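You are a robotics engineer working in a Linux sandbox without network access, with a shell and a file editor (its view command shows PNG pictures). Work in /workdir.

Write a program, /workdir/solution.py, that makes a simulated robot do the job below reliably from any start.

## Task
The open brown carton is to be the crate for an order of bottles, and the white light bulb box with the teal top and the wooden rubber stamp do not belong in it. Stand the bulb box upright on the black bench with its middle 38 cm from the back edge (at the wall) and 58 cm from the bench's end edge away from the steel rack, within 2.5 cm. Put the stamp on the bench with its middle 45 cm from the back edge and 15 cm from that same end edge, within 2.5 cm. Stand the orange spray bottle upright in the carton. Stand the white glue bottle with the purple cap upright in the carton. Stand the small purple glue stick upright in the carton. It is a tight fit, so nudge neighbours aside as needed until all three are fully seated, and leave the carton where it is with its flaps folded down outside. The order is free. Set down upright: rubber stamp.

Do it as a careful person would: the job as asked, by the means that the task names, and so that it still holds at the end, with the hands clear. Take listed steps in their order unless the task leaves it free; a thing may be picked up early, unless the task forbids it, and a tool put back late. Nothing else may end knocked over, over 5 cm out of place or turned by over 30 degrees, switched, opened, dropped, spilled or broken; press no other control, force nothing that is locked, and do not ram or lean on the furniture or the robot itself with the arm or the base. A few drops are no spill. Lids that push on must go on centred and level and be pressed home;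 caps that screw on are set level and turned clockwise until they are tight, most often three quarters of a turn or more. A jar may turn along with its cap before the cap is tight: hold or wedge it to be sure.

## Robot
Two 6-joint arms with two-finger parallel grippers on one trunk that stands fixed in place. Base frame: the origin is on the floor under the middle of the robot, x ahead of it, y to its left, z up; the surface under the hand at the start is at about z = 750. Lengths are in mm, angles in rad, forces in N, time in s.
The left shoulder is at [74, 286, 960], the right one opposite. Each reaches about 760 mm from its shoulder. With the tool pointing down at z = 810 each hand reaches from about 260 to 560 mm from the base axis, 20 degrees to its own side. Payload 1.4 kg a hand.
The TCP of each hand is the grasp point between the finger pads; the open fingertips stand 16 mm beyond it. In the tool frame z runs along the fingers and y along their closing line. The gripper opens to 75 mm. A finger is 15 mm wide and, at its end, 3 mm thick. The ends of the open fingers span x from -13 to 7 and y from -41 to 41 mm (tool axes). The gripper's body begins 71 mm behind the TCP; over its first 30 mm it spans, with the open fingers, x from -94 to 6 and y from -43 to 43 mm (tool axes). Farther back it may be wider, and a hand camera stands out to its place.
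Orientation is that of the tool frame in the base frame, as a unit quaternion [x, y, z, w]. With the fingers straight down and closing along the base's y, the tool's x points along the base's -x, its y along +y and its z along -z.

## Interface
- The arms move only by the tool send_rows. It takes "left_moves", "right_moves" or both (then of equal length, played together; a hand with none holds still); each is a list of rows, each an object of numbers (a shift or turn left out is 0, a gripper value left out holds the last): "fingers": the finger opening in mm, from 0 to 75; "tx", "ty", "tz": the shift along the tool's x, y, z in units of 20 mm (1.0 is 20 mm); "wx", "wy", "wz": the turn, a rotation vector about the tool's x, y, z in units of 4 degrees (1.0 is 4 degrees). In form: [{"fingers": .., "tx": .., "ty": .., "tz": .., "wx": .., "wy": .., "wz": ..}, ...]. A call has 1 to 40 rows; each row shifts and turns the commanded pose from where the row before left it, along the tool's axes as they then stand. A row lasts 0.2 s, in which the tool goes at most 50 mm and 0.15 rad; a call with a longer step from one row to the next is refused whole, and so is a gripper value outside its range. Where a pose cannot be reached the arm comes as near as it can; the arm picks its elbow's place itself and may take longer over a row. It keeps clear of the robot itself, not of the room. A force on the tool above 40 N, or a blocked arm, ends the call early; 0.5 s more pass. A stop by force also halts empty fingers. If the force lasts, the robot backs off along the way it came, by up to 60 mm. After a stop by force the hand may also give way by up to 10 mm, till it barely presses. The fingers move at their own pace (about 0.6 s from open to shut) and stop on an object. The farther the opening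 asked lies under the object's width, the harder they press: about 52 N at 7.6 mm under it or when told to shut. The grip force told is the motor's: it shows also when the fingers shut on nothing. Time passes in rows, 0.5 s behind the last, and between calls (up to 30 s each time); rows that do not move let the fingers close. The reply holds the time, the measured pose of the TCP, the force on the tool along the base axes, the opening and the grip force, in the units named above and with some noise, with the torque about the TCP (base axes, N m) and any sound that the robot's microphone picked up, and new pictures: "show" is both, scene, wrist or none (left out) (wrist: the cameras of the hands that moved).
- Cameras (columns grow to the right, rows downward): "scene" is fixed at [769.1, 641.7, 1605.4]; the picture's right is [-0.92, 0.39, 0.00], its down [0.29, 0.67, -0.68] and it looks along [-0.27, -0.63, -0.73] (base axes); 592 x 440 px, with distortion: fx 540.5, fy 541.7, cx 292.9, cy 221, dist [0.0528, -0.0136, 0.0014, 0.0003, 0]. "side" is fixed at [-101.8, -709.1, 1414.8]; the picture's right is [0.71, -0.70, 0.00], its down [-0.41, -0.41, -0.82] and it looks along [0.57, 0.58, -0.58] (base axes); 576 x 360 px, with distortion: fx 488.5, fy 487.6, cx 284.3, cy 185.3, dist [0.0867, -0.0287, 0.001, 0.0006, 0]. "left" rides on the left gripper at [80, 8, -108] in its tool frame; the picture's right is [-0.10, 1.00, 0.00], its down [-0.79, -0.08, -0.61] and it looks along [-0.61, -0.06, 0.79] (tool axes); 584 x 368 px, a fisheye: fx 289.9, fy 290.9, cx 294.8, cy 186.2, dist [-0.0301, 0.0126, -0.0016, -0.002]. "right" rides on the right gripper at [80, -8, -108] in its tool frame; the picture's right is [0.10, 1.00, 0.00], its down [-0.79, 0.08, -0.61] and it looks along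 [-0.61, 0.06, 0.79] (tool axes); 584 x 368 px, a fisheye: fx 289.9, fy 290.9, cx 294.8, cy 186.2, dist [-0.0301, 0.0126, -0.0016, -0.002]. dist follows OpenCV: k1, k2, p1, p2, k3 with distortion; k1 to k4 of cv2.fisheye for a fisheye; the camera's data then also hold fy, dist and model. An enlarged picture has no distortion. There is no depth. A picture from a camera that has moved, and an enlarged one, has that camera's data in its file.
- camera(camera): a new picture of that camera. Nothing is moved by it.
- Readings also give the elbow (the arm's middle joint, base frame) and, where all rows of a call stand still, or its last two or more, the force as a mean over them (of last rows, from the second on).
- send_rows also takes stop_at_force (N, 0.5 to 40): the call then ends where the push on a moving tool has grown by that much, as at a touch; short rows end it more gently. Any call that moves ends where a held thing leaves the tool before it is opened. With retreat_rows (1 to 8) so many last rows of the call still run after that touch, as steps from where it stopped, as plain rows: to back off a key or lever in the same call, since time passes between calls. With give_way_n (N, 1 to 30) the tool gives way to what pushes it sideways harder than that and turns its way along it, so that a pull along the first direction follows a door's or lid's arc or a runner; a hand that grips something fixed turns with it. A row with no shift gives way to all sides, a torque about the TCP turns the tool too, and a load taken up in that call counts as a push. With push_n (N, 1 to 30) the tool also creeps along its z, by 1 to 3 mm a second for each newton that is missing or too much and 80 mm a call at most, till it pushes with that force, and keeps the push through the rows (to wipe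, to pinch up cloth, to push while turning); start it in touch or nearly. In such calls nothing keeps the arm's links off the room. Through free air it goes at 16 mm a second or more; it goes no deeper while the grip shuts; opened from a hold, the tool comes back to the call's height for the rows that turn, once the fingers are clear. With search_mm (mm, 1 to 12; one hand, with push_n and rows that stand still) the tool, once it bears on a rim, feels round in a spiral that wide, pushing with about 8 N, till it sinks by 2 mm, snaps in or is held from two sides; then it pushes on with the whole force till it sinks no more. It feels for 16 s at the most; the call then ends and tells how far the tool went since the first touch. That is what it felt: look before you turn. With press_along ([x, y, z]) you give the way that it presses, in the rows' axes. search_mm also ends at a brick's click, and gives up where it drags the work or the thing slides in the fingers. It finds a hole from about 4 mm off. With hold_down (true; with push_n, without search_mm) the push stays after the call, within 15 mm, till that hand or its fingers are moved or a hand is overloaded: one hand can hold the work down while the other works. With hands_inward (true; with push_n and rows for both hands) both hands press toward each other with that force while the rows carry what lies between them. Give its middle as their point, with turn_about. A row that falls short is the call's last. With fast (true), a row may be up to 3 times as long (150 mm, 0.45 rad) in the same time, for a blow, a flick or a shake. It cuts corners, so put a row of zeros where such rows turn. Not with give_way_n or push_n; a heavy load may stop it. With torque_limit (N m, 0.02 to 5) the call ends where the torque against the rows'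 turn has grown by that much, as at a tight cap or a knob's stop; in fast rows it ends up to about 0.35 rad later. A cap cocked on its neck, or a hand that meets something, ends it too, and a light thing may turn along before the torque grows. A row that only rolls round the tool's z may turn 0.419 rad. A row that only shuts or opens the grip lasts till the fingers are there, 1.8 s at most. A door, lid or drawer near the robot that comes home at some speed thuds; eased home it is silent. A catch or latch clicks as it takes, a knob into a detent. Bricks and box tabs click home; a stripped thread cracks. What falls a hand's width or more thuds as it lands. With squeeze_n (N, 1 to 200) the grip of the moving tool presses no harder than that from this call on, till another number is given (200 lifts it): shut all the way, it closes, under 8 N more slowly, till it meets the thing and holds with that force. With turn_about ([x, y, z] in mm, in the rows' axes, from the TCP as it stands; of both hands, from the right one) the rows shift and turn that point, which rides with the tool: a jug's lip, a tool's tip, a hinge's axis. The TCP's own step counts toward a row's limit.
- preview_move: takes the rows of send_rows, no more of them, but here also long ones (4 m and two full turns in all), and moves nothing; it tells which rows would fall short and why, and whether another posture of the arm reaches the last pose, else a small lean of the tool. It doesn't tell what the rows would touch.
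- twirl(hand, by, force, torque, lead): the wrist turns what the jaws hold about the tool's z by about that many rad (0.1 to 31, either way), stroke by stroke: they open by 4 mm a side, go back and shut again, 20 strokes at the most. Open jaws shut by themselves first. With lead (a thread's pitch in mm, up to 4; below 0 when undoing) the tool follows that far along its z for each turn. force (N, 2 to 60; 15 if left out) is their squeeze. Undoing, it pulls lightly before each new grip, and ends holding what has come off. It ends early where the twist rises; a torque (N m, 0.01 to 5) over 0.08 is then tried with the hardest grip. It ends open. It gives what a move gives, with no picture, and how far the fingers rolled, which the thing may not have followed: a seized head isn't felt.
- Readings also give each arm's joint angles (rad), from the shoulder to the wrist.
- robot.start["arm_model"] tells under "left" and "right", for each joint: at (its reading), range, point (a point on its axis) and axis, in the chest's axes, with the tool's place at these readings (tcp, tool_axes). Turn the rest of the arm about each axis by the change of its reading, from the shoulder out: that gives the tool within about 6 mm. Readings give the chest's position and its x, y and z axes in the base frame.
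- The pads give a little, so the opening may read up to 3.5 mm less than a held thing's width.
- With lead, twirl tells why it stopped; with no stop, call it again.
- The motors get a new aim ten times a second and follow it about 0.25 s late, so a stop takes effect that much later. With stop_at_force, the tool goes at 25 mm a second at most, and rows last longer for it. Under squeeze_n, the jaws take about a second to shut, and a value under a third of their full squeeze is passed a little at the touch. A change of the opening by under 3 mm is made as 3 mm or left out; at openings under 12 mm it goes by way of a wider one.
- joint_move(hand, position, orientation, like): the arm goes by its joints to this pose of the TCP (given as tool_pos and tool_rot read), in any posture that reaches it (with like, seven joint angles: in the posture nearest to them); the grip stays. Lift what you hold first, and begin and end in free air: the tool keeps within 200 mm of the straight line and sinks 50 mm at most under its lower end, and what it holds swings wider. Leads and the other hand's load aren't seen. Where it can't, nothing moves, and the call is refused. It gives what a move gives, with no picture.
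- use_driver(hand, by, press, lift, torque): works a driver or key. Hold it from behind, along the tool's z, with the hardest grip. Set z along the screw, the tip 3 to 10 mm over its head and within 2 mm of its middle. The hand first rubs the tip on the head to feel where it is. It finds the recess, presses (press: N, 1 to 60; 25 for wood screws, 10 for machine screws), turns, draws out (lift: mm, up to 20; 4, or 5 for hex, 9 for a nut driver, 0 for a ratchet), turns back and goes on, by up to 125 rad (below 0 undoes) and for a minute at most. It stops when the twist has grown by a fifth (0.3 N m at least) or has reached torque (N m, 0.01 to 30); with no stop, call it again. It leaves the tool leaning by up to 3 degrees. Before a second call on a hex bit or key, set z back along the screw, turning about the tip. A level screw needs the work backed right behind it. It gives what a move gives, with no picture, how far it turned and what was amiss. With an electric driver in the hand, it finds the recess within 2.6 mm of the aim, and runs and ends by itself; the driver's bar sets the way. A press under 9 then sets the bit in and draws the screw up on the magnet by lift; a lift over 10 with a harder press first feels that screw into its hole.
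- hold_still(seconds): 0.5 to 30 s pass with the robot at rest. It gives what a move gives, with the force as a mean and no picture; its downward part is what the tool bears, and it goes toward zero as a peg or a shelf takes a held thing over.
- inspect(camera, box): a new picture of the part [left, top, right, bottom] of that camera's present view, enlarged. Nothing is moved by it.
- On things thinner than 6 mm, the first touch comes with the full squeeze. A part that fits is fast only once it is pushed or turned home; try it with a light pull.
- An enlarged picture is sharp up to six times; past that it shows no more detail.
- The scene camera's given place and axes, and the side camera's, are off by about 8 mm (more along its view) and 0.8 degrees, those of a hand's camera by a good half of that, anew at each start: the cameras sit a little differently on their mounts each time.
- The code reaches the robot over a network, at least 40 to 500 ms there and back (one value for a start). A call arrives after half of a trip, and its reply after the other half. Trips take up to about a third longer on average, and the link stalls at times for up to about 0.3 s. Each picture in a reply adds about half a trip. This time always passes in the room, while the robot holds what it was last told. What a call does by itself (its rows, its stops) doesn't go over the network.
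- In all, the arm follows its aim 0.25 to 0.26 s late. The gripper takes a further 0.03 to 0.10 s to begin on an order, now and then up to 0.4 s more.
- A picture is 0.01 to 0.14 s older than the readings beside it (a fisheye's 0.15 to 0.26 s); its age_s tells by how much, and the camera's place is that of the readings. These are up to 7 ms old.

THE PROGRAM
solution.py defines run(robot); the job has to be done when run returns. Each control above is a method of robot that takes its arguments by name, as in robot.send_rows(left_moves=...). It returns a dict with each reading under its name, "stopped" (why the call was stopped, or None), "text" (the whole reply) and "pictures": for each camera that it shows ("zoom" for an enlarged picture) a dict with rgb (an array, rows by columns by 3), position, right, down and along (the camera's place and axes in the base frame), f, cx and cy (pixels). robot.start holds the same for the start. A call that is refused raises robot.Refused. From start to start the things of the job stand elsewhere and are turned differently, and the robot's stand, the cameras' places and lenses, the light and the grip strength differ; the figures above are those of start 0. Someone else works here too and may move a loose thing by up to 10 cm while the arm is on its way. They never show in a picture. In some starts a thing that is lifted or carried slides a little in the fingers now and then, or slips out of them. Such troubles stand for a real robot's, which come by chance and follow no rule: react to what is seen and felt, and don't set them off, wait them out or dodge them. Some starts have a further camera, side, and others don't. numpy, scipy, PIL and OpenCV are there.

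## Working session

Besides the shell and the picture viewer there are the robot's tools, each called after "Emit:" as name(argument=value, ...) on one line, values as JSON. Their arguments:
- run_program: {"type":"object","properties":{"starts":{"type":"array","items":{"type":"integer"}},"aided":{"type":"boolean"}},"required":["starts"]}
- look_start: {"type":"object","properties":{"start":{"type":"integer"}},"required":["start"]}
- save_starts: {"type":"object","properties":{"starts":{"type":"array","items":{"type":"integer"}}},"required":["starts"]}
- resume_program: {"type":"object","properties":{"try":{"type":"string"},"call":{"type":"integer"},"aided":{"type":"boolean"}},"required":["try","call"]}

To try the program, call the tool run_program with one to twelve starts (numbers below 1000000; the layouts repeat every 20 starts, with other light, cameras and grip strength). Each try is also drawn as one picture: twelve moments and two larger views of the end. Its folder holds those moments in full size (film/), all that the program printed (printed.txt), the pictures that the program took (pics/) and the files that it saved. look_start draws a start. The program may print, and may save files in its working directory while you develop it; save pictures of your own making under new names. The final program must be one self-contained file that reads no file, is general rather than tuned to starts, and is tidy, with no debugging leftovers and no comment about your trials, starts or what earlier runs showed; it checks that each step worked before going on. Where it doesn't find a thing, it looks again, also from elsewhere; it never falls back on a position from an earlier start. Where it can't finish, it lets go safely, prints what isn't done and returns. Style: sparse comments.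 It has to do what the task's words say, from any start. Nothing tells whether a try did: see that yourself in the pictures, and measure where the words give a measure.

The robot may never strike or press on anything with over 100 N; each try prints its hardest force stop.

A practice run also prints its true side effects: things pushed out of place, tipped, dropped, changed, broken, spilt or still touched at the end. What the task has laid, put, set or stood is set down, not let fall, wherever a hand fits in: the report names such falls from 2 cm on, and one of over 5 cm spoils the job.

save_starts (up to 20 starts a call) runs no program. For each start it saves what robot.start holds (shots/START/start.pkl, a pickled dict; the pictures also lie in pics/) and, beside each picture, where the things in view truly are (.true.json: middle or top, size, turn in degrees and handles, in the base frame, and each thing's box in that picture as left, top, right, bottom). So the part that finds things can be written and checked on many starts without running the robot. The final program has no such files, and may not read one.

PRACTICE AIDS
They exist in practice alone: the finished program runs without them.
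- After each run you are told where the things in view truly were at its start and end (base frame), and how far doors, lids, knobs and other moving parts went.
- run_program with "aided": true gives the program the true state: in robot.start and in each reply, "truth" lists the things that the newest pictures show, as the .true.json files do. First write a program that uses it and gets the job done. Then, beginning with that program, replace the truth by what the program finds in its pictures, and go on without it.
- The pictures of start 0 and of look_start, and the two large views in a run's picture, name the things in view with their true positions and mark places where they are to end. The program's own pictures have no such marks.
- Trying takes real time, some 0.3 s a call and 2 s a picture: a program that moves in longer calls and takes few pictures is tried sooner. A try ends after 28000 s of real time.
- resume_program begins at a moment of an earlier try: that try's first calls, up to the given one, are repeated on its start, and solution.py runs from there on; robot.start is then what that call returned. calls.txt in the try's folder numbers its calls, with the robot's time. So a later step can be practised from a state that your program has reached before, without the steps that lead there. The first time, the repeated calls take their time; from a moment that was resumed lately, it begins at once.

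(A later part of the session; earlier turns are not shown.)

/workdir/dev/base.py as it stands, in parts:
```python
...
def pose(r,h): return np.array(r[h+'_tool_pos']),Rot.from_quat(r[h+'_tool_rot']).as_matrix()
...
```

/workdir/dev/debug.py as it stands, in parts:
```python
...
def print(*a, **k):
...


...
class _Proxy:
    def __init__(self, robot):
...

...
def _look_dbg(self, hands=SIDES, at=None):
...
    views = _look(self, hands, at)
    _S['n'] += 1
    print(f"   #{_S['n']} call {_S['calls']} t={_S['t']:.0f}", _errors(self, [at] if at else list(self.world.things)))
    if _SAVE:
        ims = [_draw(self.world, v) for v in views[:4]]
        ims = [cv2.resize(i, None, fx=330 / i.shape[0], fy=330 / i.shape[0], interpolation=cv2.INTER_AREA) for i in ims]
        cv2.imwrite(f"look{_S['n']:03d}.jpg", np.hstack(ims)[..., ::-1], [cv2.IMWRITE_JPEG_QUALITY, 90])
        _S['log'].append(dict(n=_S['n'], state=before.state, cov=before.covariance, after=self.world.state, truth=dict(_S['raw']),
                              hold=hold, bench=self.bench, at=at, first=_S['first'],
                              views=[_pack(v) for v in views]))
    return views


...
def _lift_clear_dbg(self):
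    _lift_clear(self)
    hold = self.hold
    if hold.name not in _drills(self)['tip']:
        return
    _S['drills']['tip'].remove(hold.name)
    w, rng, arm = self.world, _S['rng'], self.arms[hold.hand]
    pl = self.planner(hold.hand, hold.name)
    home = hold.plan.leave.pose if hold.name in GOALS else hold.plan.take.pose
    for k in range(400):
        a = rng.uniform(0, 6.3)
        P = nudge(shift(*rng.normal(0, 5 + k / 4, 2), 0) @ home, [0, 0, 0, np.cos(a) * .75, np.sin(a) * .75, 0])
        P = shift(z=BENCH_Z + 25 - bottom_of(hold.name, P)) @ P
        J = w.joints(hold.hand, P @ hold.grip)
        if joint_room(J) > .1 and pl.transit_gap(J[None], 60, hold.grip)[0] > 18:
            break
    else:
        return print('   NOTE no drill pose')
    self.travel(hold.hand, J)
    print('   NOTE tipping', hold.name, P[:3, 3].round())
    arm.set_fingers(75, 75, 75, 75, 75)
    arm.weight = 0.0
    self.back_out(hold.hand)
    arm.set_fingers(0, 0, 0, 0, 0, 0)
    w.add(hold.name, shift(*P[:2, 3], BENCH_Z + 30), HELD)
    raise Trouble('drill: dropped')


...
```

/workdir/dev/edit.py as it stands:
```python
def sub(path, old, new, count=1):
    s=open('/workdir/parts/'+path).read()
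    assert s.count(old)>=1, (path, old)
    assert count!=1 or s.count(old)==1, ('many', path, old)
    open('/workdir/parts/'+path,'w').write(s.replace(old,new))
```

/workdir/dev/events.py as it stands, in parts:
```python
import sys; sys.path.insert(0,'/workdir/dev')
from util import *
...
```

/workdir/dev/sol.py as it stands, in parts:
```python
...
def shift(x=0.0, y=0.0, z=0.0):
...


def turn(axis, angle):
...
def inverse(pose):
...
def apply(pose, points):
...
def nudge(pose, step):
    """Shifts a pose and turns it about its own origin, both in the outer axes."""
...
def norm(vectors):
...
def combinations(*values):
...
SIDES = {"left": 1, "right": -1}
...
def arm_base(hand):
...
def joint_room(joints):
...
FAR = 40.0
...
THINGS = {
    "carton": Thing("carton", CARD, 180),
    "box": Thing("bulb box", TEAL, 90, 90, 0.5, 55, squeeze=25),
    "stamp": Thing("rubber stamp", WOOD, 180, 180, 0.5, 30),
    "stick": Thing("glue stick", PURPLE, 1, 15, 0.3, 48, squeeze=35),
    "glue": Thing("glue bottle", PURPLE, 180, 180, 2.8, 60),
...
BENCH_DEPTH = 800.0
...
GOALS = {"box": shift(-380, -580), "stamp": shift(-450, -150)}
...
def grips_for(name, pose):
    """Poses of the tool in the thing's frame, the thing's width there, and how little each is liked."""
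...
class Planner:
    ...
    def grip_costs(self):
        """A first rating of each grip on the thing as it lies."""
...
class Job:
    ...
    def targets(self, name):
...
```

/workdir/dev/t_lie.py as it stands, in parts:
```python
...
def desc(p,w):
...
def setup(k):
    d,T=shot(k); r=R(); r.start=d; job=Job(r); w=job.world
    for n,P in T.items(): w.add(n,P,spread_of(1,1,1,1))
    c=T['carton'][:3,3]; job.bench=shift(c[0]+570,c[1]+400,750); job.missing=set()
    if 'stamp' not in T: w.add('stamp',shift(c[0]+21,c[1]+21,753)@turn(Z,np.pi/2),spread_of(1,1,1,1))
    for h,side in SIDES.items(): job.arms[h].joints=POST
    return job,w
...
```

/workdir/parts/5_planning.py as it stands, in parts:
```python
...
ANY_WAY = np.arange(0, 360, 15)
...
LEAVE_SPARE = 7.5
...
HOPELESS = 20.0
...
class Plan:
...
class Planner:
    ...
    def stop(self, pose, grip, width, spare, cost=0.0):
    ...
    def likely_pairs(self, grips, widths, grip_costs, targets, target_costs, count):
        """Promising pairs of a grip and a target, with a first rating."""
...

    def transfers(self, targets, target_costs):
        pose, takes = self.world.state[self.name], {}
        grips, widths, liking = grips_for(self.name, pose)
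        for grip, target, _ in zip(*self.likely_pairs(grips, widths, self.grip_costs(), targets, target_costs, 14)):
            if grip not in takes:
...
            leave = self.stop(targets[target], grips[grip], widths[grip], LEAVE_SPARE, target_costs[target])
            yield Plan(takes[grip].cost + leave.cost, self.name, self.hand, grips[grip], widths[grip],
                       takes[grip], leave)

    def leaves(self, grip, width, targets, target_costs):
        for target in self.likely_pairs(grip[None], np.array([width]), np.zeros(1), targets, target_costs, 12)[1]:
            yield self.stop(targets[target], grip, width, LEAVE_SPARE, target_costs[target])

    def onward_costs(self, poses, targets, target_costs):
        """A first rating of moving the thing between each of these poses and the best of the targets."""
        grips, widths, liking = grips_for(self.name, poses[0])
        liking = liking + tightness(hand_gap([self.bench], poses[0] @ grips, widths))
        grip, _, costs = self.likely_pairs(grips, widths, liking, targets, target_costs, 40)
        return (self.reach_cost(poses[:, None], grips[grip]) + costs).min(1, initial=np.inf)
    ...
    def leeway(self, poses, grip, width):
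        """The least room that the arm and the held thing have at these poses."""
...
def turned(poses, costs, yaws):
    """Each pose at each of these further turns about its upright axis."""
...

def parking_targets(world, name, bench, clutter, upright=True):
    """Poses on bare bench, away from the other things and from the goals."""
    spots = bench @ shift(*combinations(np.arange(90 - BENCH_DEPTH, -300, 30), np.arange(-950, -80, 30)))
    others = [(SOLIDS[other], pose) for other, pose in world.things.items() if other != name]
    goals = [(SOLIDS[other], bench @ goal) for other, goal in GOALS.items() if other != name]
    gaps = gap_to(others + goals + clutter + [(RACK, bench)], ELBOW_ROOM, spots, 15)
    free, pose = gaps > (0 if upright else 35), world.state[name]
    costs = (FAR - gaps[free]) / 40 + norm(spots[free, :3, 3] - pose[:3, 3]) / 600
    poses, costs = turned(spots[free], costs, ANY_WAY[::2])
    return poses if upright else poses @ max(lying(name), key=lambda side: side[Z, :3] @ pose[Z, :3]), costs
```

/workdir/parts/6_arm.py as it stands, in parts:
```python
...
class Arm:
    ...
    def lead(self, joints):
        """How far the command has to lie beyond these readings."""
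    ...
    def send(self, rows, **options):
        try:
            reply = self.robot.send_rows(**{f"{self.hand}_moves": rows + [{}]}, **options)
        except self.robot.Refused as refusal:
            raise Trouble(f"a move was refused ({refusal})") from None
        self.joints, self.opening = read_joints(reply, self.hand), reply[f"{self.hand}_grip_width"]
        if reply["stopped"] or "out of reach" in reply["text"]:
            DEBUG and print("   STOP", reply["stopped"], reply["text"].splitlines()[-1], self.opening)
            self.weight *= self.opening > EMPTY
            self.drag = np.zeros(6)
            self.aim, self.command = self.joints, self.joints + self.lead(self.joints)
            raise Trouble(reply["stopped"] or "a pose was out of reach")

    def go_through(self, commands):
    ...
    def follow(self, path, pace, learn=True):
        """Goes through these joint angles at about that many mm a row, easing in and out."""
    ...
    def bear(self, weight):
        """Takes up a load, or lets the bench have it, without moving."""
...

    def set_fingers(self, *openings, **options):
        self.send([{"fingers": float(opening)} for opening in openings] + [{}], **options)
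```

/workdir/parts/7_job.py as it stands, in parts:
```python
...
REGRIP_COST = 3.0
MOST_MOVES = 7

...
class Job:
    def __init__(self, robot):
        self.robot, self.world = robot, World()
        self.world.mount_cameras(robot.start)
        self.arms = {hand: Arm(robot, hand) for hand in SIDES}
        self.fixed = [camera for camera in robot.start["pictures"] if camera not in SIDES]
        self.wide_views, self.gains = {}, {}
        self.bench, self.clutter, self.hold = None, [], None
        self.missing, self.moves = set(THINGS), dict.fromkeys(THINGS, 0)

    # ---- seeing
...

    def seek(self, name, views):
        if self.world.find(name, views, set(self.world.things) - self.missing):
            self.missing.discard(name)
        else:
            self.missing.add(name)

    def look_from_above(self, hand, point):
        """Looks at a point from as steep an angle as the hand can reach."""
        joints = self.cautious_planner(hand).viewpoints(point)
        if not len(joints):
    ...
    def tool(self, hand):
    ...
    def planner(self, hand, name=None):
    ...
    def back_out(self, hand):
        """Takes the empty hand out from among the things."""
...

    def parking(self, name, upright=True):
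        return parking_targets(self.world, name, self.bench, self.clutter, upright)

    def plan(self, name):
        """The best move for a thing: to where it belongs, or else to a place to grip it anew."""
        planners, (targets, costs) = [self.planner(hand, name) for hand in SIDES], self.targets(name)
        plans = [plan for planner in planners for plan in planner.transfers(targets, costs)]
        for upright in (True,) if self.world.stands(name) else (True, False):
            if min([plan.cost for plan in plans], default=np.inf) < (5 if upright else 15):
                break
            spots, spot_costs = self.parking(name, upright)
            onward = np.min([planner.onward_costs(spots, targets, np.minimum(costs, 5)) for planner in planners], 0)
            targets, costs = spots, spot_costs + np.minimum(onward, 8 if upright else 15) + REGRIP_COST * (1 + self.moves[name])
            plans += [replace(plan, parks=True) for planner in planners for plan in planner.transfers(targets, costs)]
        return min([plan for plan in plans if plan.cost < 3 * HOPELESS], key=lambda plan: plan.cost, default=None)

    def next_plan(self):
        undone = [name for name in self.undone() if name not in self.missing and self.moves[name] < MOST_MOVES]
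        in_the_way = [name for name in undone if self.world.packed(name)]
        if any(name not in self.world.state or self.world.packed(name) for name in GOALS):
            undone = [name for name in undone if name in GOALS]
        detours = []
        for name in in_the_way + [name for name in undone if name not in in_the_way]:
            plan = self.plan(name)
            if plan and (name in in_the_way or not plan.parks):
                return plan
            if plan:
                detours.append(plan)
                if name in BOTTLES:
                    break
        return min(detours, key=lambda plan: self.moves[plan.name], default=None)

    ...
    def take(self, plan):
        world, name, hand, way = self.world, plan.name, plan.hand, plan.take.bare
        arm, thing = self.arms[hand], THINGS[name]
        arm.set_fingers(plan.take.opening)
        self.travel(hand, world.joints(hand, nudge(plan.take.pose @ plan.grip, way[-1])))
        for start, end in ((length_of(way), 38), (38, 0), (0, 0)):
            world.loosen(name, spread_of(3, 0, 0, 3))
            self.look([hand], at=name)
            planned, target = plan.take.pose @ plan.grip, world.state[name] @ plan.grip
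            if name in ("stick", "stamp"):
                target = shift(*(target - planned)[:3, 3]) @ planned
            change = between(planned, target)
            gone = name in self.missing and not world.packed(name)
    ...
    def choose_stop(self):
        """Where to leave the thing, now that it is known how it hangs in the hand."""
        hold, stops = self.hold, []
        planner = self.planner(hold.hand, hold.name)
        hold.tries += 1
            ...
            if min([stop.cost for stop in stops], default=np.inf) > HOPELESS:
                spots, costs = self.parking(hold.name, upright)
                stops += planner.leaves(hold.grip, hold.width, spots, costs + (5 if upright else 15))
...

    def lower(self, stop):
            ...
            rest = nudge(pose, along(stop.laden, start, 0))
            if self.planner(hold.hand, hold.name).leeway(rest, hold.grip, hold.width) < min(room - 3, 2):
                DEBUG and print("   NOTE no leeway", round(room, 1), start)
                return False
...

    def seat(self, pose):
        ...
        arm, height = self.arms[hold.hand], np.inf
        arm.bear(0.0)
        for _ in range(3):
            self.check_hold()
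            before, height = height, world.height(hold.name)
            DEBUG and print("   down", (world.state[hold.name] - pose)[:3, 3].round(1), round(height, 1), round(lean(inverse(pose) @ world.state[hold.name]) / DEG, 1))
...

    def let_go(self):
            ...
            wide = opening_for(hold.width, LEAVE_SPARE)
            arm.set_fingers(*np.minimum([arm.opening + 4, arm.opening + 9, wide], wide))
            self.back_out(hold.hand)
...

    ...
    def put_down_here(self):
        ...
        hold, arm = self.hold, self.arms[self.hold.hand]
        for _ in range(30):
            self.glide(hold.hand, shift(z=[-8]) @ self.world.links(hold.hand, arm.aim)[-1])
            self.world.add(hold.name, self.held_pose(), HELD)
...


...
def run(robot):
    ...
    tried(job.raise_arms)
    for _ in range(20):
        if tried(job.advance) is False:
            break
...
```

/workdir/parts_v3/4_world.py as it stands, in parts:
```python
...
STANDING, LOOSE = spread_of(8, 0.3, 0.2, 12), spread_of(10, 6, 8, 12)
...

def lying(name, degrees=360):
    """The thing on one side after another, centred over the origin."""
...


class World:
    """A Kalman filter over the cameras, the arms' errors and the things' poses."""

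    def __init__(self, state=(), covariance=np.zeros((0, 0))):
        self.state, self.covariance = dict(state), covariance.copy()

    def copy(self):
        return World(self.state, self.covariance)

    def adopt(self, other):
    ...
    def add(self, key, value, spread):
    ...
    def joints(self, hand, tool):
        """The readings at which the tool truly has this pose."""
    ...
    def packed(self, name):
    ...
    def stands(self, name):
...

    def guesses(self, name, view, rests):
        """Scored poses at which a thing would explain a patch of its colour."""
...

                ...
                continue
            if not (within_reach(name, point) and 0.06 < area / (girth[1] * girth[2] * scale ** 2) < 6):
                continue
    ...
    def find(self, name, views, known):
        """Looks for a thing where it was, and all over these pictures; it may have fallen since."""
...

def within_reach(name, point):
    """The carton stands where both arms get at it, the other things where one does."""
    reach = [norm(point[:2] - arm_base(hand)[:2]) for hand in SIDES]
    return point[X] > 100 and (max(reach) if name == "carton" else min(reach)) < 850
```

```bash
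cd /workdir && export OMP_NUM_THREADS=1 OPENBLAS_NUM_THREADS=1 && cat > dev/e1.py <<'E'
import sys,re; sys.path.insert(0,'/workdir/dev')
from edit import sub
sub('6_arm.py','''    def set_fingers(self''','''    def relax(self):
        """Stops pressing on anything, so that the hand stays put when it opens."""
        self.aim, self.drag = self.joints, np.zeros(6)
        self.go_through([self.aim + self.lead(self.aim)])

    def set_fingers(self''')
sub('6_arm.py','''reply["text"].splitlines()[-1], self.opening)''','''[l for l in reply["text"].splitlines() if "reach" in l], self.opening)''')
sub('7_job.py','''            arm.set_fingers(*np.minimum(''','''            arm.relax()
            arm.set_fingers(*np.minimum(''')
# the bench belongs to the world
sub('4_world.py','''    def __init__(self, state=(), covariance=np.zeros((0, 0))):
        self.state, self.covariance = dict(state), covariance.copy()

    def copy(self):
        return World(self.state, self.covariance)
''','''    def __init__(self, state=(), covariance=np.zeros((0, 0)), bench=None):
        self.state, self.covariance, self.bench = dict(state), covariance.copy(), bench

    def copy(self):
        return World(self.state, self.covariance, self.bench)
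''')
sub('4_world.py','''            if not (within_reach(name, point) and''','''            if not (self.may_be_at(name, point) and''')
sub('4_world.py','''

def within_reach(name, point):
    """The carton stands where both arms get at it, the other things where one does."""
    reach = [norm(point[:2] - arm_base(hand)[:2]) for hand in SIDES]
    return point[X] > 100 and (max(reach) if name == "carton" else min(reach)) < 850
''','')
sub('4_world.py','''    def guesses(self, name, view, rests):''','''    def may_be_at(self, name, point):
        """The carton stands on the bench where both arms get at it, the other things where one does."""
        if self.bench is not None:
            x, y, _ = apply(inverse(self.bench), point[None])[0]
            if not (-BENCH_DEPTH - 20 < x < 0 and y < 20):
                return False
        reach = [norm(point[:2] - arm_base(hand)[:2]) for hand in SIDES]
        return point[X] > 100 and (max(reach) if name == "carton" else min(reach)) < 850

    def guesses(self, name, view, rests):''')
sub('5_planning.py','''def parking_targets(world, name, bench, clutter, upright=True):
    """Poses on bare bench, away from the other things and from the goals."""
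    spots = bench @ shift(*combinations(np.arange(90 - BENCH_DEPTH, -300, 30), np.arange(-950, -80, 30)))
''','''def parking_targets(world, name, clutter, upright):
    """Poses on bare bench, away from its front edge, from the other things and from the goals."""
    bench, (depth, aside) = world.bench, combinations(np.arange(90, 500, 30), np.arange(80, 950, 30))
    spots = bench @ shift(depth - BENCH_DEPTH, -aside)
''')
sub('5_planning.py','''    free, pose = gaps > (0 if upright else 35), world.state[name]
    costs = (FAR - gaps[free]) / 40 + norm(spots[free, :3, 3] - pose[:3, 3]) / 600
    poses, costs = turned(spots[free], costs, ANY_WAY[::2])
''','''    free, pose = gaps > (0 if upright else 35), world.state[name]
    costs = (FAR - gaps) / 40 + norm(spots[:, :3, 3] - pose[:3, 3]) / 600 + np.maximum(150 - depth, 0) / 100
    poses, costs = turned(spots[free], costs[free], ANY_WAY[::2])
''')
s=open('/workdir/parts/7_job.py').read()
s=s.replace('''        self.bench, self.clutter, self.hold = None, [], None
        self.missing, self.moves = set(THINGS), dict.fromkeys(THINGS, 0)
''','''        self.clutter, self.hold, self.missing = [], None, set(THINGS)
        self.attempts, self.moves = dict.fromkeys(THINGS, 0), dict.fromkeys(THINGS, 0)
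''').replace('''    def parking(self, name, upright=True):
        return parking_targets(self.world, name, self.bench, self.clutter, upright)

''','').replace('self.parking(name, upright)','parking_targets(self.world, name, self.clutter, upright)').replace('self.parking(hold.name, upright)','parking_targets(self.world, hold.name, self.clutter, upright)')
s=s.replace('self.bench','self.world.bench').replace('MOST_MOVES = 7','MOST_ATTEMPTS = 8').replace('self.moves[name] < MOST_MOVES','self.attempts[name] < MOST_ATTEMPTS')
open('/workdir/parts/7_job.py','w').write(s)
sub('7_job.py','''        arm.set_fingers(plan.take.opening)
        self.travel''','''        self.attempts[name] += 1
        arm.set_fingers(plan.take.opening)
        self.travel''')
sub('7_job.py','''            if self.planner(hold.hand, hold.name).leeway(rest, hold.grip, hold.width) < min(room - 3, 2):
''','''            leeway = self.planner(hold.hand, hold.name).leeway(rest, hold.grip, hold.width)
            if leeway < min(room - 3, 2) or norm((pose - stop.pose)[:3, 3]) > 15:
''')
sub('7_job.py','''    def seek(self, name, views):
        if self.world.find(name, views, set(self.world.things) - self.missing):
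            self.missing.discard(name)
        else:
            self.missing.add(name)
''','''    def seek(self, name, views):
        world, before = self.world, self.world.things
        contents = [other for other in before if name == "carton" != other and world.packed(other) and world.stands(other)]
        if not world.find(name, views, set(before) - self.missing - set(contents)):
            return self.missing.add(name)
        self.missing.discard(name)
        for other in contents:
            world.add(other, nearest_turn(world.state[name], before[name]) @ inverse(before[name]) @ before[other], STANDING)
''')
sub('4_world.py','''def lying(name''','''def nearest_turn(pose, other):
    """The pose, or the same turned half round if that is nearer to the other."""
    return pose if pose[:3, X] @ other[:3, X] > 0 else pose @ turn(Z, np.pi)


def lying(name''')
sub('7_job.py','''    for _ in range(20):
        if tried''','''    for _ in range(30):
        if tried''')
s=open('/workdir/dev/debug.py').read()
s=s.replace('bench=self.bench','bench=self.world.bench').replace('''    arm.weight = 0.0
    self.back_out(hold.hand)
''','''    arm.bear(0.0)
    up = w.joints(hold.hand, nudge(self.tool(hold.hand), np.array([[*(-self.tool(hold.hand)[:3, 2] * d + [0, 0, d * .3]), 0, 0, 0] for d in (25, 50, 75)])))
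    arm.follow(up[joint_room(up) > 0], 14)
''').replace("        if joint_room(J) > .1 and","        if joint_room(J) > .15 and P[0, 3] > w.bench[0, 3] - 670 - (hold.name not in GOALS) * 80 and joint_room(w.joints(hold.hand, P @ hold.grip @ shift(z=-60))) > .05 and")
s=s.replace("    arm.set_fingers(75, 75, 75, 75, 75)\n","    try:\n        arm.set_fingers(75, 75, 75, 75, 75)\n    except Trouble:\n        pass\n")
open('/workdir/dev/debug.py','w').write(s)
E
python3 dev/e1.py; sed -i 's/job\.bench/job.world.bench/g' dev/t_*.py; ./build.sh lib;  python3 dev/t_plan.py 9 6 & python3 dev/t_lie.py stamp 0 4; wait
```

```text
ok   stamp 0 L 17 [ 280. -262.] top→-156 gap 40 rPL 1.9+8.2 t90 z10 | l 2.0+1.1 t40 z68 8s
ok   stamp 1 L 9 [720. 157.] top→-38 gap 40 lPL 2.3+19.1 t140 z4 | lPL 2.0+12.8 t110 z7 | l 1.6+1.1 t60 z66 5s
FAIL stamp 2 L 16 [ 509. -198.] top→9 gap 3  3s
ok   stamp 3 L 16 [392.  43.] top→175 gap 27 l 2.6+1.1 t60 z66 1s
9 box r 22.9+11.6 t50 z103 r23 | stamp l 9.0+1.2 t30 z69 r33 | stick rP 2.8+8.4 t72 z87 r24 | stick l 0.5+2.3 t40 z76 [8,-24,180] r23 | glue r 0.4+1.6 t48 z143 [48,4,105] r33 | spray l 0.5+3.1 t45 z209 [-44,0,-90] r23  26
6 box lP 5.2+5.2 t20 z98 r23 | stamp l 1.8+0.9 t25 z62 r23 | box r 1.0+0.8 t45 z88 r23 | stick r 0.4+4.5 t40 z76 [-8,-20,-165] r23 | glue r 0.4+1.8 t40 z143 [-52,0,90] r23 | spray r 7.8+3.8 t75 z209 [36,4,135] r23  11
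```

```bash
cd /workdir && export OMP_NUM_THREADS=1 OPENBLAS_NUM_THREADS=1 && cat > dev/t1.py <<'E'
from t_lie import *
for k in map(int,sys.argv[1:]):
    job,w=setup(k); name='box'
    for h in SIDES:
        pl=job.planner(h,name); c=pl.grip_costs(); g,wd,li=grips_for(name,w.state[name]); o=np.argsort(c)[:40]; o=o[c[o]<20]
        t=time.time(); S=[pl.stop(w.state[name],g[i],wd[i],13,li[i]).cost for i in o]
        print(k,h,(c<20).sum(),' '.join(f'{c[i]:.1f}/{s:.0f}' for i,s in zip(o,S)),'%.1fs'%(time.time()-t))
    print([ (lambda p: desc(p,w))(job.plan(name)) for _ in range(5)])
E
python3 dev/t1.py 9 & python3 dev/t1.py 19; wait
```

```text
19 left 341 3.7/6 4.4/6 4.5/6 4.6/6 4.6/5 4.6/8 4.6/5 4.6/6 4.7/6 5.1/7 5.2/6 5.9/7 6.9/9 7.0/8 7.1/8 7.2/inf 7.5/10 7.5/9 7.6/inf 7.6/9 7.8/9 7.8/8 7.8/9 7.9/9 7.9/9 8.0/8 8.0/9 8.0/10 8.1/inf 8.2/inf 8.3/11 8.3/10 8.3/12 8.5/inf 10.1/13 10.1/15 10.4/inf 10.9/15 11.1/12 11.1/12 1.1s
19 right 284 4.6/6 4.6/6 4.6/6 5.0/7 5.2/7 5.7/inf 5.8/inf 6.0/inf 7.0/9 7.2/8 7.5/9 7.7/10 7.7/10 7.7/9 7.8/9 7.8/8 7.9/9 8.0/9 8.0/9 8.0/10 8.2/inf 8.4/26 8.5/9 8.5/10 11.1/12 11.1/12 11.3/14 11.3/14 14.0/15 14.1/inf 14.1/17 14.3/15 14.5/inf 14.8/16 14.8/15 14.9/17 14.9/17 14.9/23 15.0/inf 15.1/16 1.2s
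['rP 5.6+4.5 t30 z103', 'rP 5.6+4.6 t30 z103', 'rP 5.6+4.6 t30 z103', 'rP 5.6+4.6 t30 z103', 'rP 5.6+4.5 t30 z103']
9 left 196 6.9/38001 7.8/10 7.9/10 8.1/10 8.2/10 10.7/33494 10.9/108 11.1/22 11.1/12 11.3/14 14.9/17 15.1/194 15.3/19 15.3/25 15.4/23 15.4/17 15.6/24 15.6/26 15.7/22 15.7/25 16.0/25 16.0/25 16.0/26 16.1/642 16.1/27 16.2/35 16.4/54 16.4/29 16.5/35 16.5/29 16.6/24 16.6/32 16.6/56 16.6/33 16.6/32 16.7/29 16.7/25 16.8/25 16.9/26 16.9/25 1.3s
9 right 527 3.9/inf 4.4/6 4.5/6 4.5/6 4.5/6 4.5/6 4.5/5 4.5/5 4.6/5 4.6/6 4.7/inf 4.8/6 4.8/6 4.8/7 4.9/inf 5.0/inf 5.0/7 5.2/6 5.2/7 5.9/8 6.4/inf 6.8/8 6.8/inf 6.8/8 6.8/8 6.9/8 7.0/9 7.1/8 7.2/inf 7.2/10 7.2/12 7.4/inf 7.4/8 7.4/9 7.5/inf 7.6/inf 7.6/8 7.6/9 7.6/9 7.7/9 1.1s
['r 22.9+11.6 t50 z103', 'rP 5.6+9.6 t15 z103', 'r 22.9+11.6 t50 z103', 'r 22.9+11.6 t50 z103', 'rP 5.4+9.5 t20 z103']
```

```bash
cd /workdir && export OMP_NUM_THREADS=1 OPENBLAS_NUM_THREADS=1 && cat > dev/e1.py <<'E'
import sys,re; sys.path.insert(0,'/workdir/dev')
from edit import sub
s=open('/workdir/parts/5_planning.py').read()
a=s.index('    def transfers'); b=s.index('    def leaves')
s=s[:a]+'''    def transfers(self, targets, target_costs):
        """Worked-out plans; more are drawn while they turn out much worse than first rated."""
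        pose, takes, plans = self.world.state[self.name], {}, []
        (grips, widths, liking), grip_costs = grips_for(self.name, pose), self.grip_costs()
        for _ in range(4):
            *pairs, ratings = self.likely_pairs(grips, widths, grip_costs, targets, target_costs, 14)
            for grip, target in zip(*pairs):
                if grip not in takes:
                    takes[grip] = self.stop(pose, grips[grip], widths[grip], self.spare, liking[grip])
                    grip_costs[grip] = takes[grip].cost
                if grip_costs[grip] < 3 * HOPELESS:
                    leave = self.stop(targets[target], grips[grip], widths[grip], LEAVE_SPARE, target_costs[target])
                    plans.append(Plan(takes[grip].cost + leave.cost, self.name, self.hand, grips[grip],
                                      widths[grip], takes[grip], leave))
            if not len(ratings) or any(plan.cost < ratings.min() + 4 for plan in plans):
                break
        return plans

'''+s[b:]
s=s.replace("np.zeros(1), targets, target_costs, 12)[1]","np.zeros(1), targets, target_costs, 16)[1]")
open('/workdir/parts/5_planning.py','w').write(s)
E
python3 dev/e1.py; ./build.sh lib;  python3 dev/t_plan.py 9 9 9 19 18 4 6 2 7 > dev/o1.txt & python3 dev/t_plan.py 0 1 3 5 8 10 11 12 13 14 15 16 17 > dev/o2.txt; wait; cat dev/o1.txt dev/o2.txt | sed 's/ \[[^]]*\]//g; s/ r[0-9][0-9]//g'
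```

```text
9 box rP 5.2+9.4 t25 z103 | stamp l 9.0+1.2 t30 z69 | box r 1.2+11.1 t55 z88 | stick rP 2.8+6.9 t72 z87 | stick r 0.4+2.6 t40 z76 | glue r 0.3+1.6 t32 z144 | spray l 0.5+3.1 t50 z209  26
9 box rP 5.3+9.4 t30 z103 | stamp l 9.0+1.2 t30 z69 | stick r 1.8+3.8 t56 z86 | box r 2.4+0.7 t55 z98 | glue r 0.4+1.7 t48 z143 | spray l 0.6+2.9 t55 z209  21
9 box rP 5.2+9.3 t25 z103 | stamp l 9.0+1.2 t30 z69 | box r 1.2+11.1 t55 z88 | stick rP 2.8+6.4 t72 z87 | stick r 0.4+4.2 t40 z76 | glue r 0.3+1.5 t24 z144 | spray l 0.5+3.1 t50 z209  23
19 box rP 5.6+4.6 t30 z103 | stamp lP 1.9+4.5 t25 z62 | box r 1.0+0.7 t55 z88 | stamp l 0.8+0.7 t35 z62 | stick rP 0.4+6.8 t40 z76 | stick l 1.0+3.7 t48 z76 | glue r 0.4+1.4 t48 z143 | spray l 0.4+2.4 t40 z209  24
18 box rP 5.3+4.6 t25 z103 | stamp lP 2.1+4.3 t25 z62 | box r 0.9+0.7 t55 z88 | stamp l 0.9+0.9 t35 z62 | stick r 0.7+5.1 t40 z86 | glue r 0.3+1.9 t40 z143 | spray l 1.2+2.5 t50 z209  21
4 box r 6.7+1.3 t40 z103 | stamp l 1.8+0.9 t25 z62 | stick r 0.4+3.2 t40 z76 | glue r 0.4+1.6 t32 z144 | spray r 5.0+2.7 t65 z209  11
6 box rP 5.5+4.2 t30 z103 | stamp l 1.9+0.9 t20 z62 | box r 0.8+0.8 t45 z88 | stick rP 0.6+6.5 t64 z76 | stick l 0.9+2.8 t48 z76 | glue r 0.5+1.6 t48 z143 | spray r 7.8+2.6 t75 z209  19
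2 box rP 5.8+4.3 t30 z103 | stamp l 1.8+0.9 t25 z62 | box r 0.9+0.7 t55 z88 | stick rP 0.5+5.3 t48 z76 | stick l 1.4+3.6 t56 z86 | glue l 0.5+1.6 t32 z144 | spray l 0.4+1.8 t45 z209  20
7 box rP 5.8+4.2 t30 z103 | stamp l 1.8+0.9 t25 z62 | box r 1.4+0.9 t50 z88 | stick rP 0.6+5.2 t48 z76 | stick l 0.5+8.9 t48 z76 | glue r 0.4+1.5 t40 z143 | spray l 0.4+2.0 t40 z209  21
0 box r 5.3+0.8 t30 z103 | stamp l 1.9+0.9 t25 z62 | stick r 0.4+2.3 t0 z76 | glue r 0.4+1.8 t24 z144 | spray r 0.9+1.9 t45 z209  14
1 box r 5.4+1.4 t30 z103 | stamp l 1.9+0.9 t20 z62 | stick r 0.4+3.6 t40 z76 | glue r 0.4+1.7 t40 z143 | spray l 0.3+2.1 t40 z209  12
3 box r 5.4+0.8 t30 z103 | stamp l 2.1+0.9 t20 z62 | stick r 0.7+3.2 t0 z86 | glue r 0.4+1.8 t40 z143 | spray l 0.5+2.1 t45 z209  10
5 box r 5.2+0.8 t20 z103 | stamp l 1.9+1.4 t25 z62 | stick r 0.6+4.4 t32 z76 | glue r 0.5+1.6 t40 z143 | spray r 0.7+2.1 t40 z209  15
8 box lP 5.2+4.6 t20 z98 | stamp l 1.8+0.9 t25 z62 | box r 1.0+0.8 t45 z88 | stick rP 0.4+6.4 t24 z76 | stick l 0.9+2.7 t56 z86 | glue r 0.4+1.7 t40 z143 | spray l 0.3+2.2 t35 z209  16
10 box r 5.2+0.7 t25 z103 | stamp l 2.0+0.9 t20 z62 | stick r 0.4+2.7 t0 z76 | glue r 0.3+1.8 t16 z144 | spray r 1.0+2.1 t45 z209  15
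11 box r 5.2+0.8 t25 z103 | stamp l 1.8+0.9 t25 z62 | stick r 0.4+3.5 t40 z76 | glue r 0.4+1.8 t32 z144 | spray l 0.4+2.0 t45 z209  15
12 box r 5.3+0.7 t30 z103 | stamp l 1.9+0.9 t25 z62 | stick r 0.9+3.1 t0 z76 | glue r 0.3+1.7 t32 z144 | spray r 1.2+2.3 t50 z209  10
13 box r 7.9+0.8 t40 z103 | stamp l 3.3+1.5 t25 z62 | stick r 0.4+9.2 t48 z76 | glue r 0.4+1.8 t24 z144 | spray l 0.6+2.9 t50 z209  14
14 box r 5.4+0.8 t30 z103 | stamp l 1.8+0.9 t25 z62 | stick r 0.4+3.6 t40 z76 | glue r 0.3+1.7 t32 z144 | spray l 0.3+2.2 t40 z209  12
15 box r 4.8+0.7 t10 z98 | stamp l 1.9+0.9 t25 z62 | stick r 0.7+1.9 t0 z86 | glue r 0.3+1.8 t16 z144 | spray l 0.5+2.1 t45 z209  15
16 box r 5.3+0.7 t30 z103 | stamp l 2.0+0.9 t25 z62 | stick r 0.4+2.6 t0 z76 | glue r 0.4+1.4 t32 z144 | spray l 0.6+2.4 t50 z209  12
17 box r 5.4+1.4 t30 z103 | stamp l 1.8+0.9 t25 z62 | stick r 0.8+3.7 t40 z86 | glue r 0.5+1.7 t32 z144 | spray l 0.4+2.0 t45 z209  13
```

```bash
cd /workdir && ls && cat build.sh && wc -l parts/* && cat dev/debug.py
```

```text
build.sh
dev
parts
parts_v1
parts_v2
parts_v3
pics
runs
shots
solution.py
start0
t.png
#!/bin/sh
# ./build.sh      final program (lines that start with DEBUG are left out)
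# ./build.sh dbg  practice program, also written to dev/sol.py
cd /workdir
{ cat parts/*.py; echo; echo "DEBUG = True"; } > dev/sol.py
if [ "$1" = dbg ]; then cat dev/sol.py dev/debug.py > solution.py
elif [ "$1" != lib ]; then cat parts/*.py | grep -v '^ *DEBUG and' > solution.py; fi
  145 parts/1_geometry.py
  192 parts/2_shapes.py
  219 parts/3_vision.py
  405 parts/4_world.py
  381 parts/5_planning.py
  114 parts/6_arm.py
  469 parts/7_job.py
 1925 total

# ======== practice harness (measures only; the program never reads the truth) ========
import pickle, time, traceback, os
np.set_printoptions(precision=2, suppress=True, linewidth=170)
_NAMES = {'order carton': 'carton', 'light bulb box': 'box', 'rubber stamp': 'stamp', 'glue stick': 'stick',
          'glue bottle': 'glue', 'small spray bottle': 'spray'}
_S = dict(truth={}, n=0, t=0.0, calls=0, pics=0, log=[], raw={})
_SAVE, _BUDGET, _NOSIDE = True, 560, 2
_out, _print = open('log.txt', 'w'), print


def print(*a, **k):
    _print(*a, file=_out, flush=True)
    if isinstance(a[0], str) and a[0].startswith(('All done', 'Not in', 'calls', 'Trouble', 'Traceback')):
        _print(str(a[0])[-110:], *a[1:])


def _true_poses(T):
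    out = {}
    for t in T:
        n = _NAMES.get(t['name'])
        if not n or 'centre' not in t:
            continue
        _S['raw'][n] = t
        P = shift(t['centre'][0], t['centre'][1], t['foot_top_z'][0]) @ turn(Z, t['yaw'] * DEG + (np.pi / 2 if n == 'carton' else 0))
        out[n] = P @ shift(8.3) if n == 'spray' else P
    return out


class _Proxy:
    def __init__(self, robot):
        self._r, self.start, self.Refused = robot, robot.start, robot.Refused
        _S['truth'].update(_true_poses(robot.start.get('truth', [])))
        _S['first'] = dict(_S['raw'])
        if _NOSIDE and int(robot.start['pictures']['scene']['f'] * 10) % _NOSIDE == 0:
            self.start = dict(robot.start, pictures={k: v for k, v in robot.start['pictures'].items() if k != 'side'})
        print('   NOTE cameras', list(robot.start['pictures']), list(self.start['pictures']))

    def __getattr__(self, key):
        f = getattr(self._r, key)

        def call(**kw):
            if _S['pics'] > _BUDGET:
                raise RuntimeError('picture budget')
            r = f(**kw)
            _S['calls'] += 1
            _S['pics'] += len(r.get('pictures') or {})
            _S['t'] = r.get('t', _S['t'])
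            _S['truth'].update(_true_poses(r.get('truth') or []))
            if 'sound' in r['text'].lower() or 'heard' in r['text'].lower():
                print('   SOUND', [l for l in r['text'].splitlines() if 'sound' in l.lower() or 'heard' in l.lower()])
            return r
        return call


def _draw(w, v):
    im = np.clip(v.image, 0, 255).astype(np.uint8).copy()
    B = w.scenery(v, v.pose if v.pose is not None else w.eye(v))
    for i, n in enumerate(w.things):
        l = v.outline(B, i)
        if not len(l):
            continue
        noise = np.hypot(.5, .5 * v.focal[0] / l.depth)
        o, e = v.edges(l, 2 * noise)
        for p, a, b, s in zip(l.pixels, o, e, noise):
            c = (0, 255, 0) if b > .5 and abs(a) < 2.5 * s else (255, 0, 0) if b <= .5 else (255, 255, 0)
            cv2.circle(im, tuple(int(round(x)) for x in p * 16), 14, c, -1, cv2.LINE_AA, 4)
    return im


def _errors(job, names):
    T, W = _S['truth'], job.world.things
    if 'carton' not in T or 'carton' not in W:
        return ''
    off = (W['carton'] - T['carton'])[:3, 3] * [1, 1, 0]
    out = [f"carton@{T['carton'][:2, 3].round(1)} {heading(T['carton']) / DEG:.1f} off {off[:2].round(1)}"]
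    for n in names:
        if n in T and n in W and n != 'carton':
            c = apply(W[n], np.array([[-8.3 * (n == 'spray'), 0, SOLIDS[n].centre[2]]]))[0]
            d = c - _S['raw'][n]['centre'] - off
            per = THINGS[n].period
            yaw = 0 if per == 1 else ((heading(W[n]) - heading(T[n])) / DEG + per / 2) % per - per / 2
            out.append(f"{n} {d.round(1)} y{yaw:.0f} l{lean(W[n]) / DEG:.1f}/{_S['raw'][n].get('tilt', '')}")
    return ' | '.join(out)


_look = Job.look


def _look_dbg(self, hands=SIDES, at=None):
    before, hold = self.world.copy(), self.hold and dict(vars(self.hold), plan=None)
    views = _look(self, hands, at)
    _S['n'] += 1
    print(f"   #{_S['n']} call {_S['calls']} t={_S['t']:.0f}", _errors(self, [at] if at else list(self.world.things)))
    if _SAVE:
        ims = [_draw(self.world, v) for v in views[:4]]
        ims = [cv2.resize(i, None, fx=330 / i.shape[0], fy=330 / i.shape[0], interpolation=cv2.INTER_AREA) for i in ims]
        cv2.imwrite(f"look{_S['n']:03d}.jpg", np.hstack(ims)[..., ::-1], [cv2.IMWRITE_JPEG_QUALITY, 90])
        _S['log'].append(dict(n=_S['n'], state=before.state, cov=before.covariance, after=self.world.state, truth=dict(_S['raw']),
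                              hold=hold, bench=self.world.bench, at=at, first=_S['first'],
                              views=[_pack(v) for v in views]))
    return views


def _pack(v):
    d = dict(vars(v))
    d['image'] = cv2.imencode('.png', np.clip(v.image, 0, 255).astype(np.uint8))[1]
    return d


_find_bench = World.find_bench


def _find_bench_dbg(self, views):
    b = _find_bench(self, views)
    _S['log'].append(dict(n=0, state=self.state, cov=self.covariance, truth=dict(_S['raw']), views=[_pack(v) for v in views]))
    return b


World.find_bench = _find_bench_dbg
Job.look = _look_dbg
_run = run


def run(robot):
    t0 = time.process_time()
    try:
        _run(_Proxy(robot))
    except Exception:
        print(traceback.format_exc())
    if _SAVE:
        pickle.dump(_S['log'], open('log.pkl', 'wb'))
    print(f"calls {_S['calls']} pics {_S['pics']} t {_S['t']:.0f} cpu {time.process_time() - t0:.0f}")


def log_move(arm, path, distance, learn):
    _S.setdefault('moves', []).append(dict(hand=arm.hand, call=_S['calls'], start=path[0], aim=arm.aim, command=arm.command, joints=arm.joints,
                                           drag=arm.drag, bias=arm.bias, friction=arm.friction, weight=arm.weight, distance=distance, learn=learn))
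    pickle.dump(_S['moves'], open('moves.pkl', 'wb'))


# ---- dev-only drills: tip a thing over by hand, or make the belief wrong
_DRILL = True
_lift_clear, _survey = Job.lift_clear, Job.survey


def _drills(job):
    if 'drills' not in _S:
        rng = np.random.default_rng(int(job.robot.start['pictures']['scene']['f'] * 100))
        _S['rng'] = rng
        names = list(rng.permutation(['stamp', 'stick', 'glue', 'spray', 'box']))
        _S['drills'] = dict(tip=names[:2], move=names[2:4]) if _DRILL else dict(tip=[], move=[])
        print('   NOTE drills', _S['drills'])
    return _S['drills']


def _lift_clear_dbg(self):
    _lift_clear(self)
    hold = self.hold
    if hold.name not in _drills(self)['tip']:
        return
    _S['drills']['tip'].remove(hold.name)
    w, rng, arm = self.world, _S['rng'], self.arms[hold.hand]
    pl = self.planner(hold.hand, hold.name)
    home = hold.plan.leave.pose if hold.name in GOALS else hold.plan.take.pose
    for k in range(400):
        a = rng.uniform(0, 6.3)
        P = nudge(shift(*rng.normal(0, 5 + k / 4, 2), 0) @ home, [0, 0, 0, np.cos(a) * .75, np.sin(a) * .75, 0])
        P = shift(z=BENCH_Z + 25 - bottom_of(hold.name, P)) @ P
        J = w.joints(hold.hand, P @ hold.grip)
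        if joint_room(J) > .15 and P[0, 3] > w.bench[0, 3] - 670 - (hold.name not in GOALS) * 80 and joint_room(w.joints(hold.hand, P @ hold.grip @ shift(z=-60))) > .05 and pl.transit_gap(J[None], 60, hold.grip)[0] > 18:
            break
    else:
        return print('   NOTE no drill pose')
    self.travel(hold.hand, J)
    print('   NOTE tipping', hold.name, P[:3, 3].round())
    try:
        arm.set_fingers(75, 75, 75, 75, 75)
    except Trouble:
        pass
    arm.bear(0.0)
    up = w.joints(hold.hand, nudge(self.tool(hold.hand), np.array([[*(-self.tool(hold.hand)[:3, 2] * d + [0, 0, d * .3]), 0, 0, 0] for d in (25, 50, 75)])))
    arm.follow(up[joint_room(up) > 0], 14)
    arm.set_fingers(0, 0, 0, 0, 0, 0)
    w.add(hold.name, shift(*P[:2, 3], BENCH_Z + 30), HELD)
    raise Trouble('drill: dropped')


def _survey_dbg(self):
    _survey(self)
    w = self.world
    todo = [n for n in self.undone() if n not in self.missing]
    if todo and todo[0] in _drills(self)['move'] and not w.packed(todo[0]) and not any(w.packed(n) for n in GOALS):
        n, rng = todo[0], _S['rng']
        _S['drills']['move'].remove(n)
        for k in range(100):
            a, r = rng.uniform(0, 6.3), rng.uniform(30, 100)
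            P = shift(r * np.cos(a), r * np.sin(a)) @ w.state[n] @ turn(Z, rng.uniform(-.6, .6))
            if gap_to(self.planner('left', n).things + [(CARTON_FILLED, w.state['carton'])], SOLIDS[n], P[None], 8)[0] > 30:
                w.state[n] = P
                return print('   NOTE belief moved', n, round(r))


Job.lift_clear, Job.survey = _lift_clear_dbg, _survey_dbg
```

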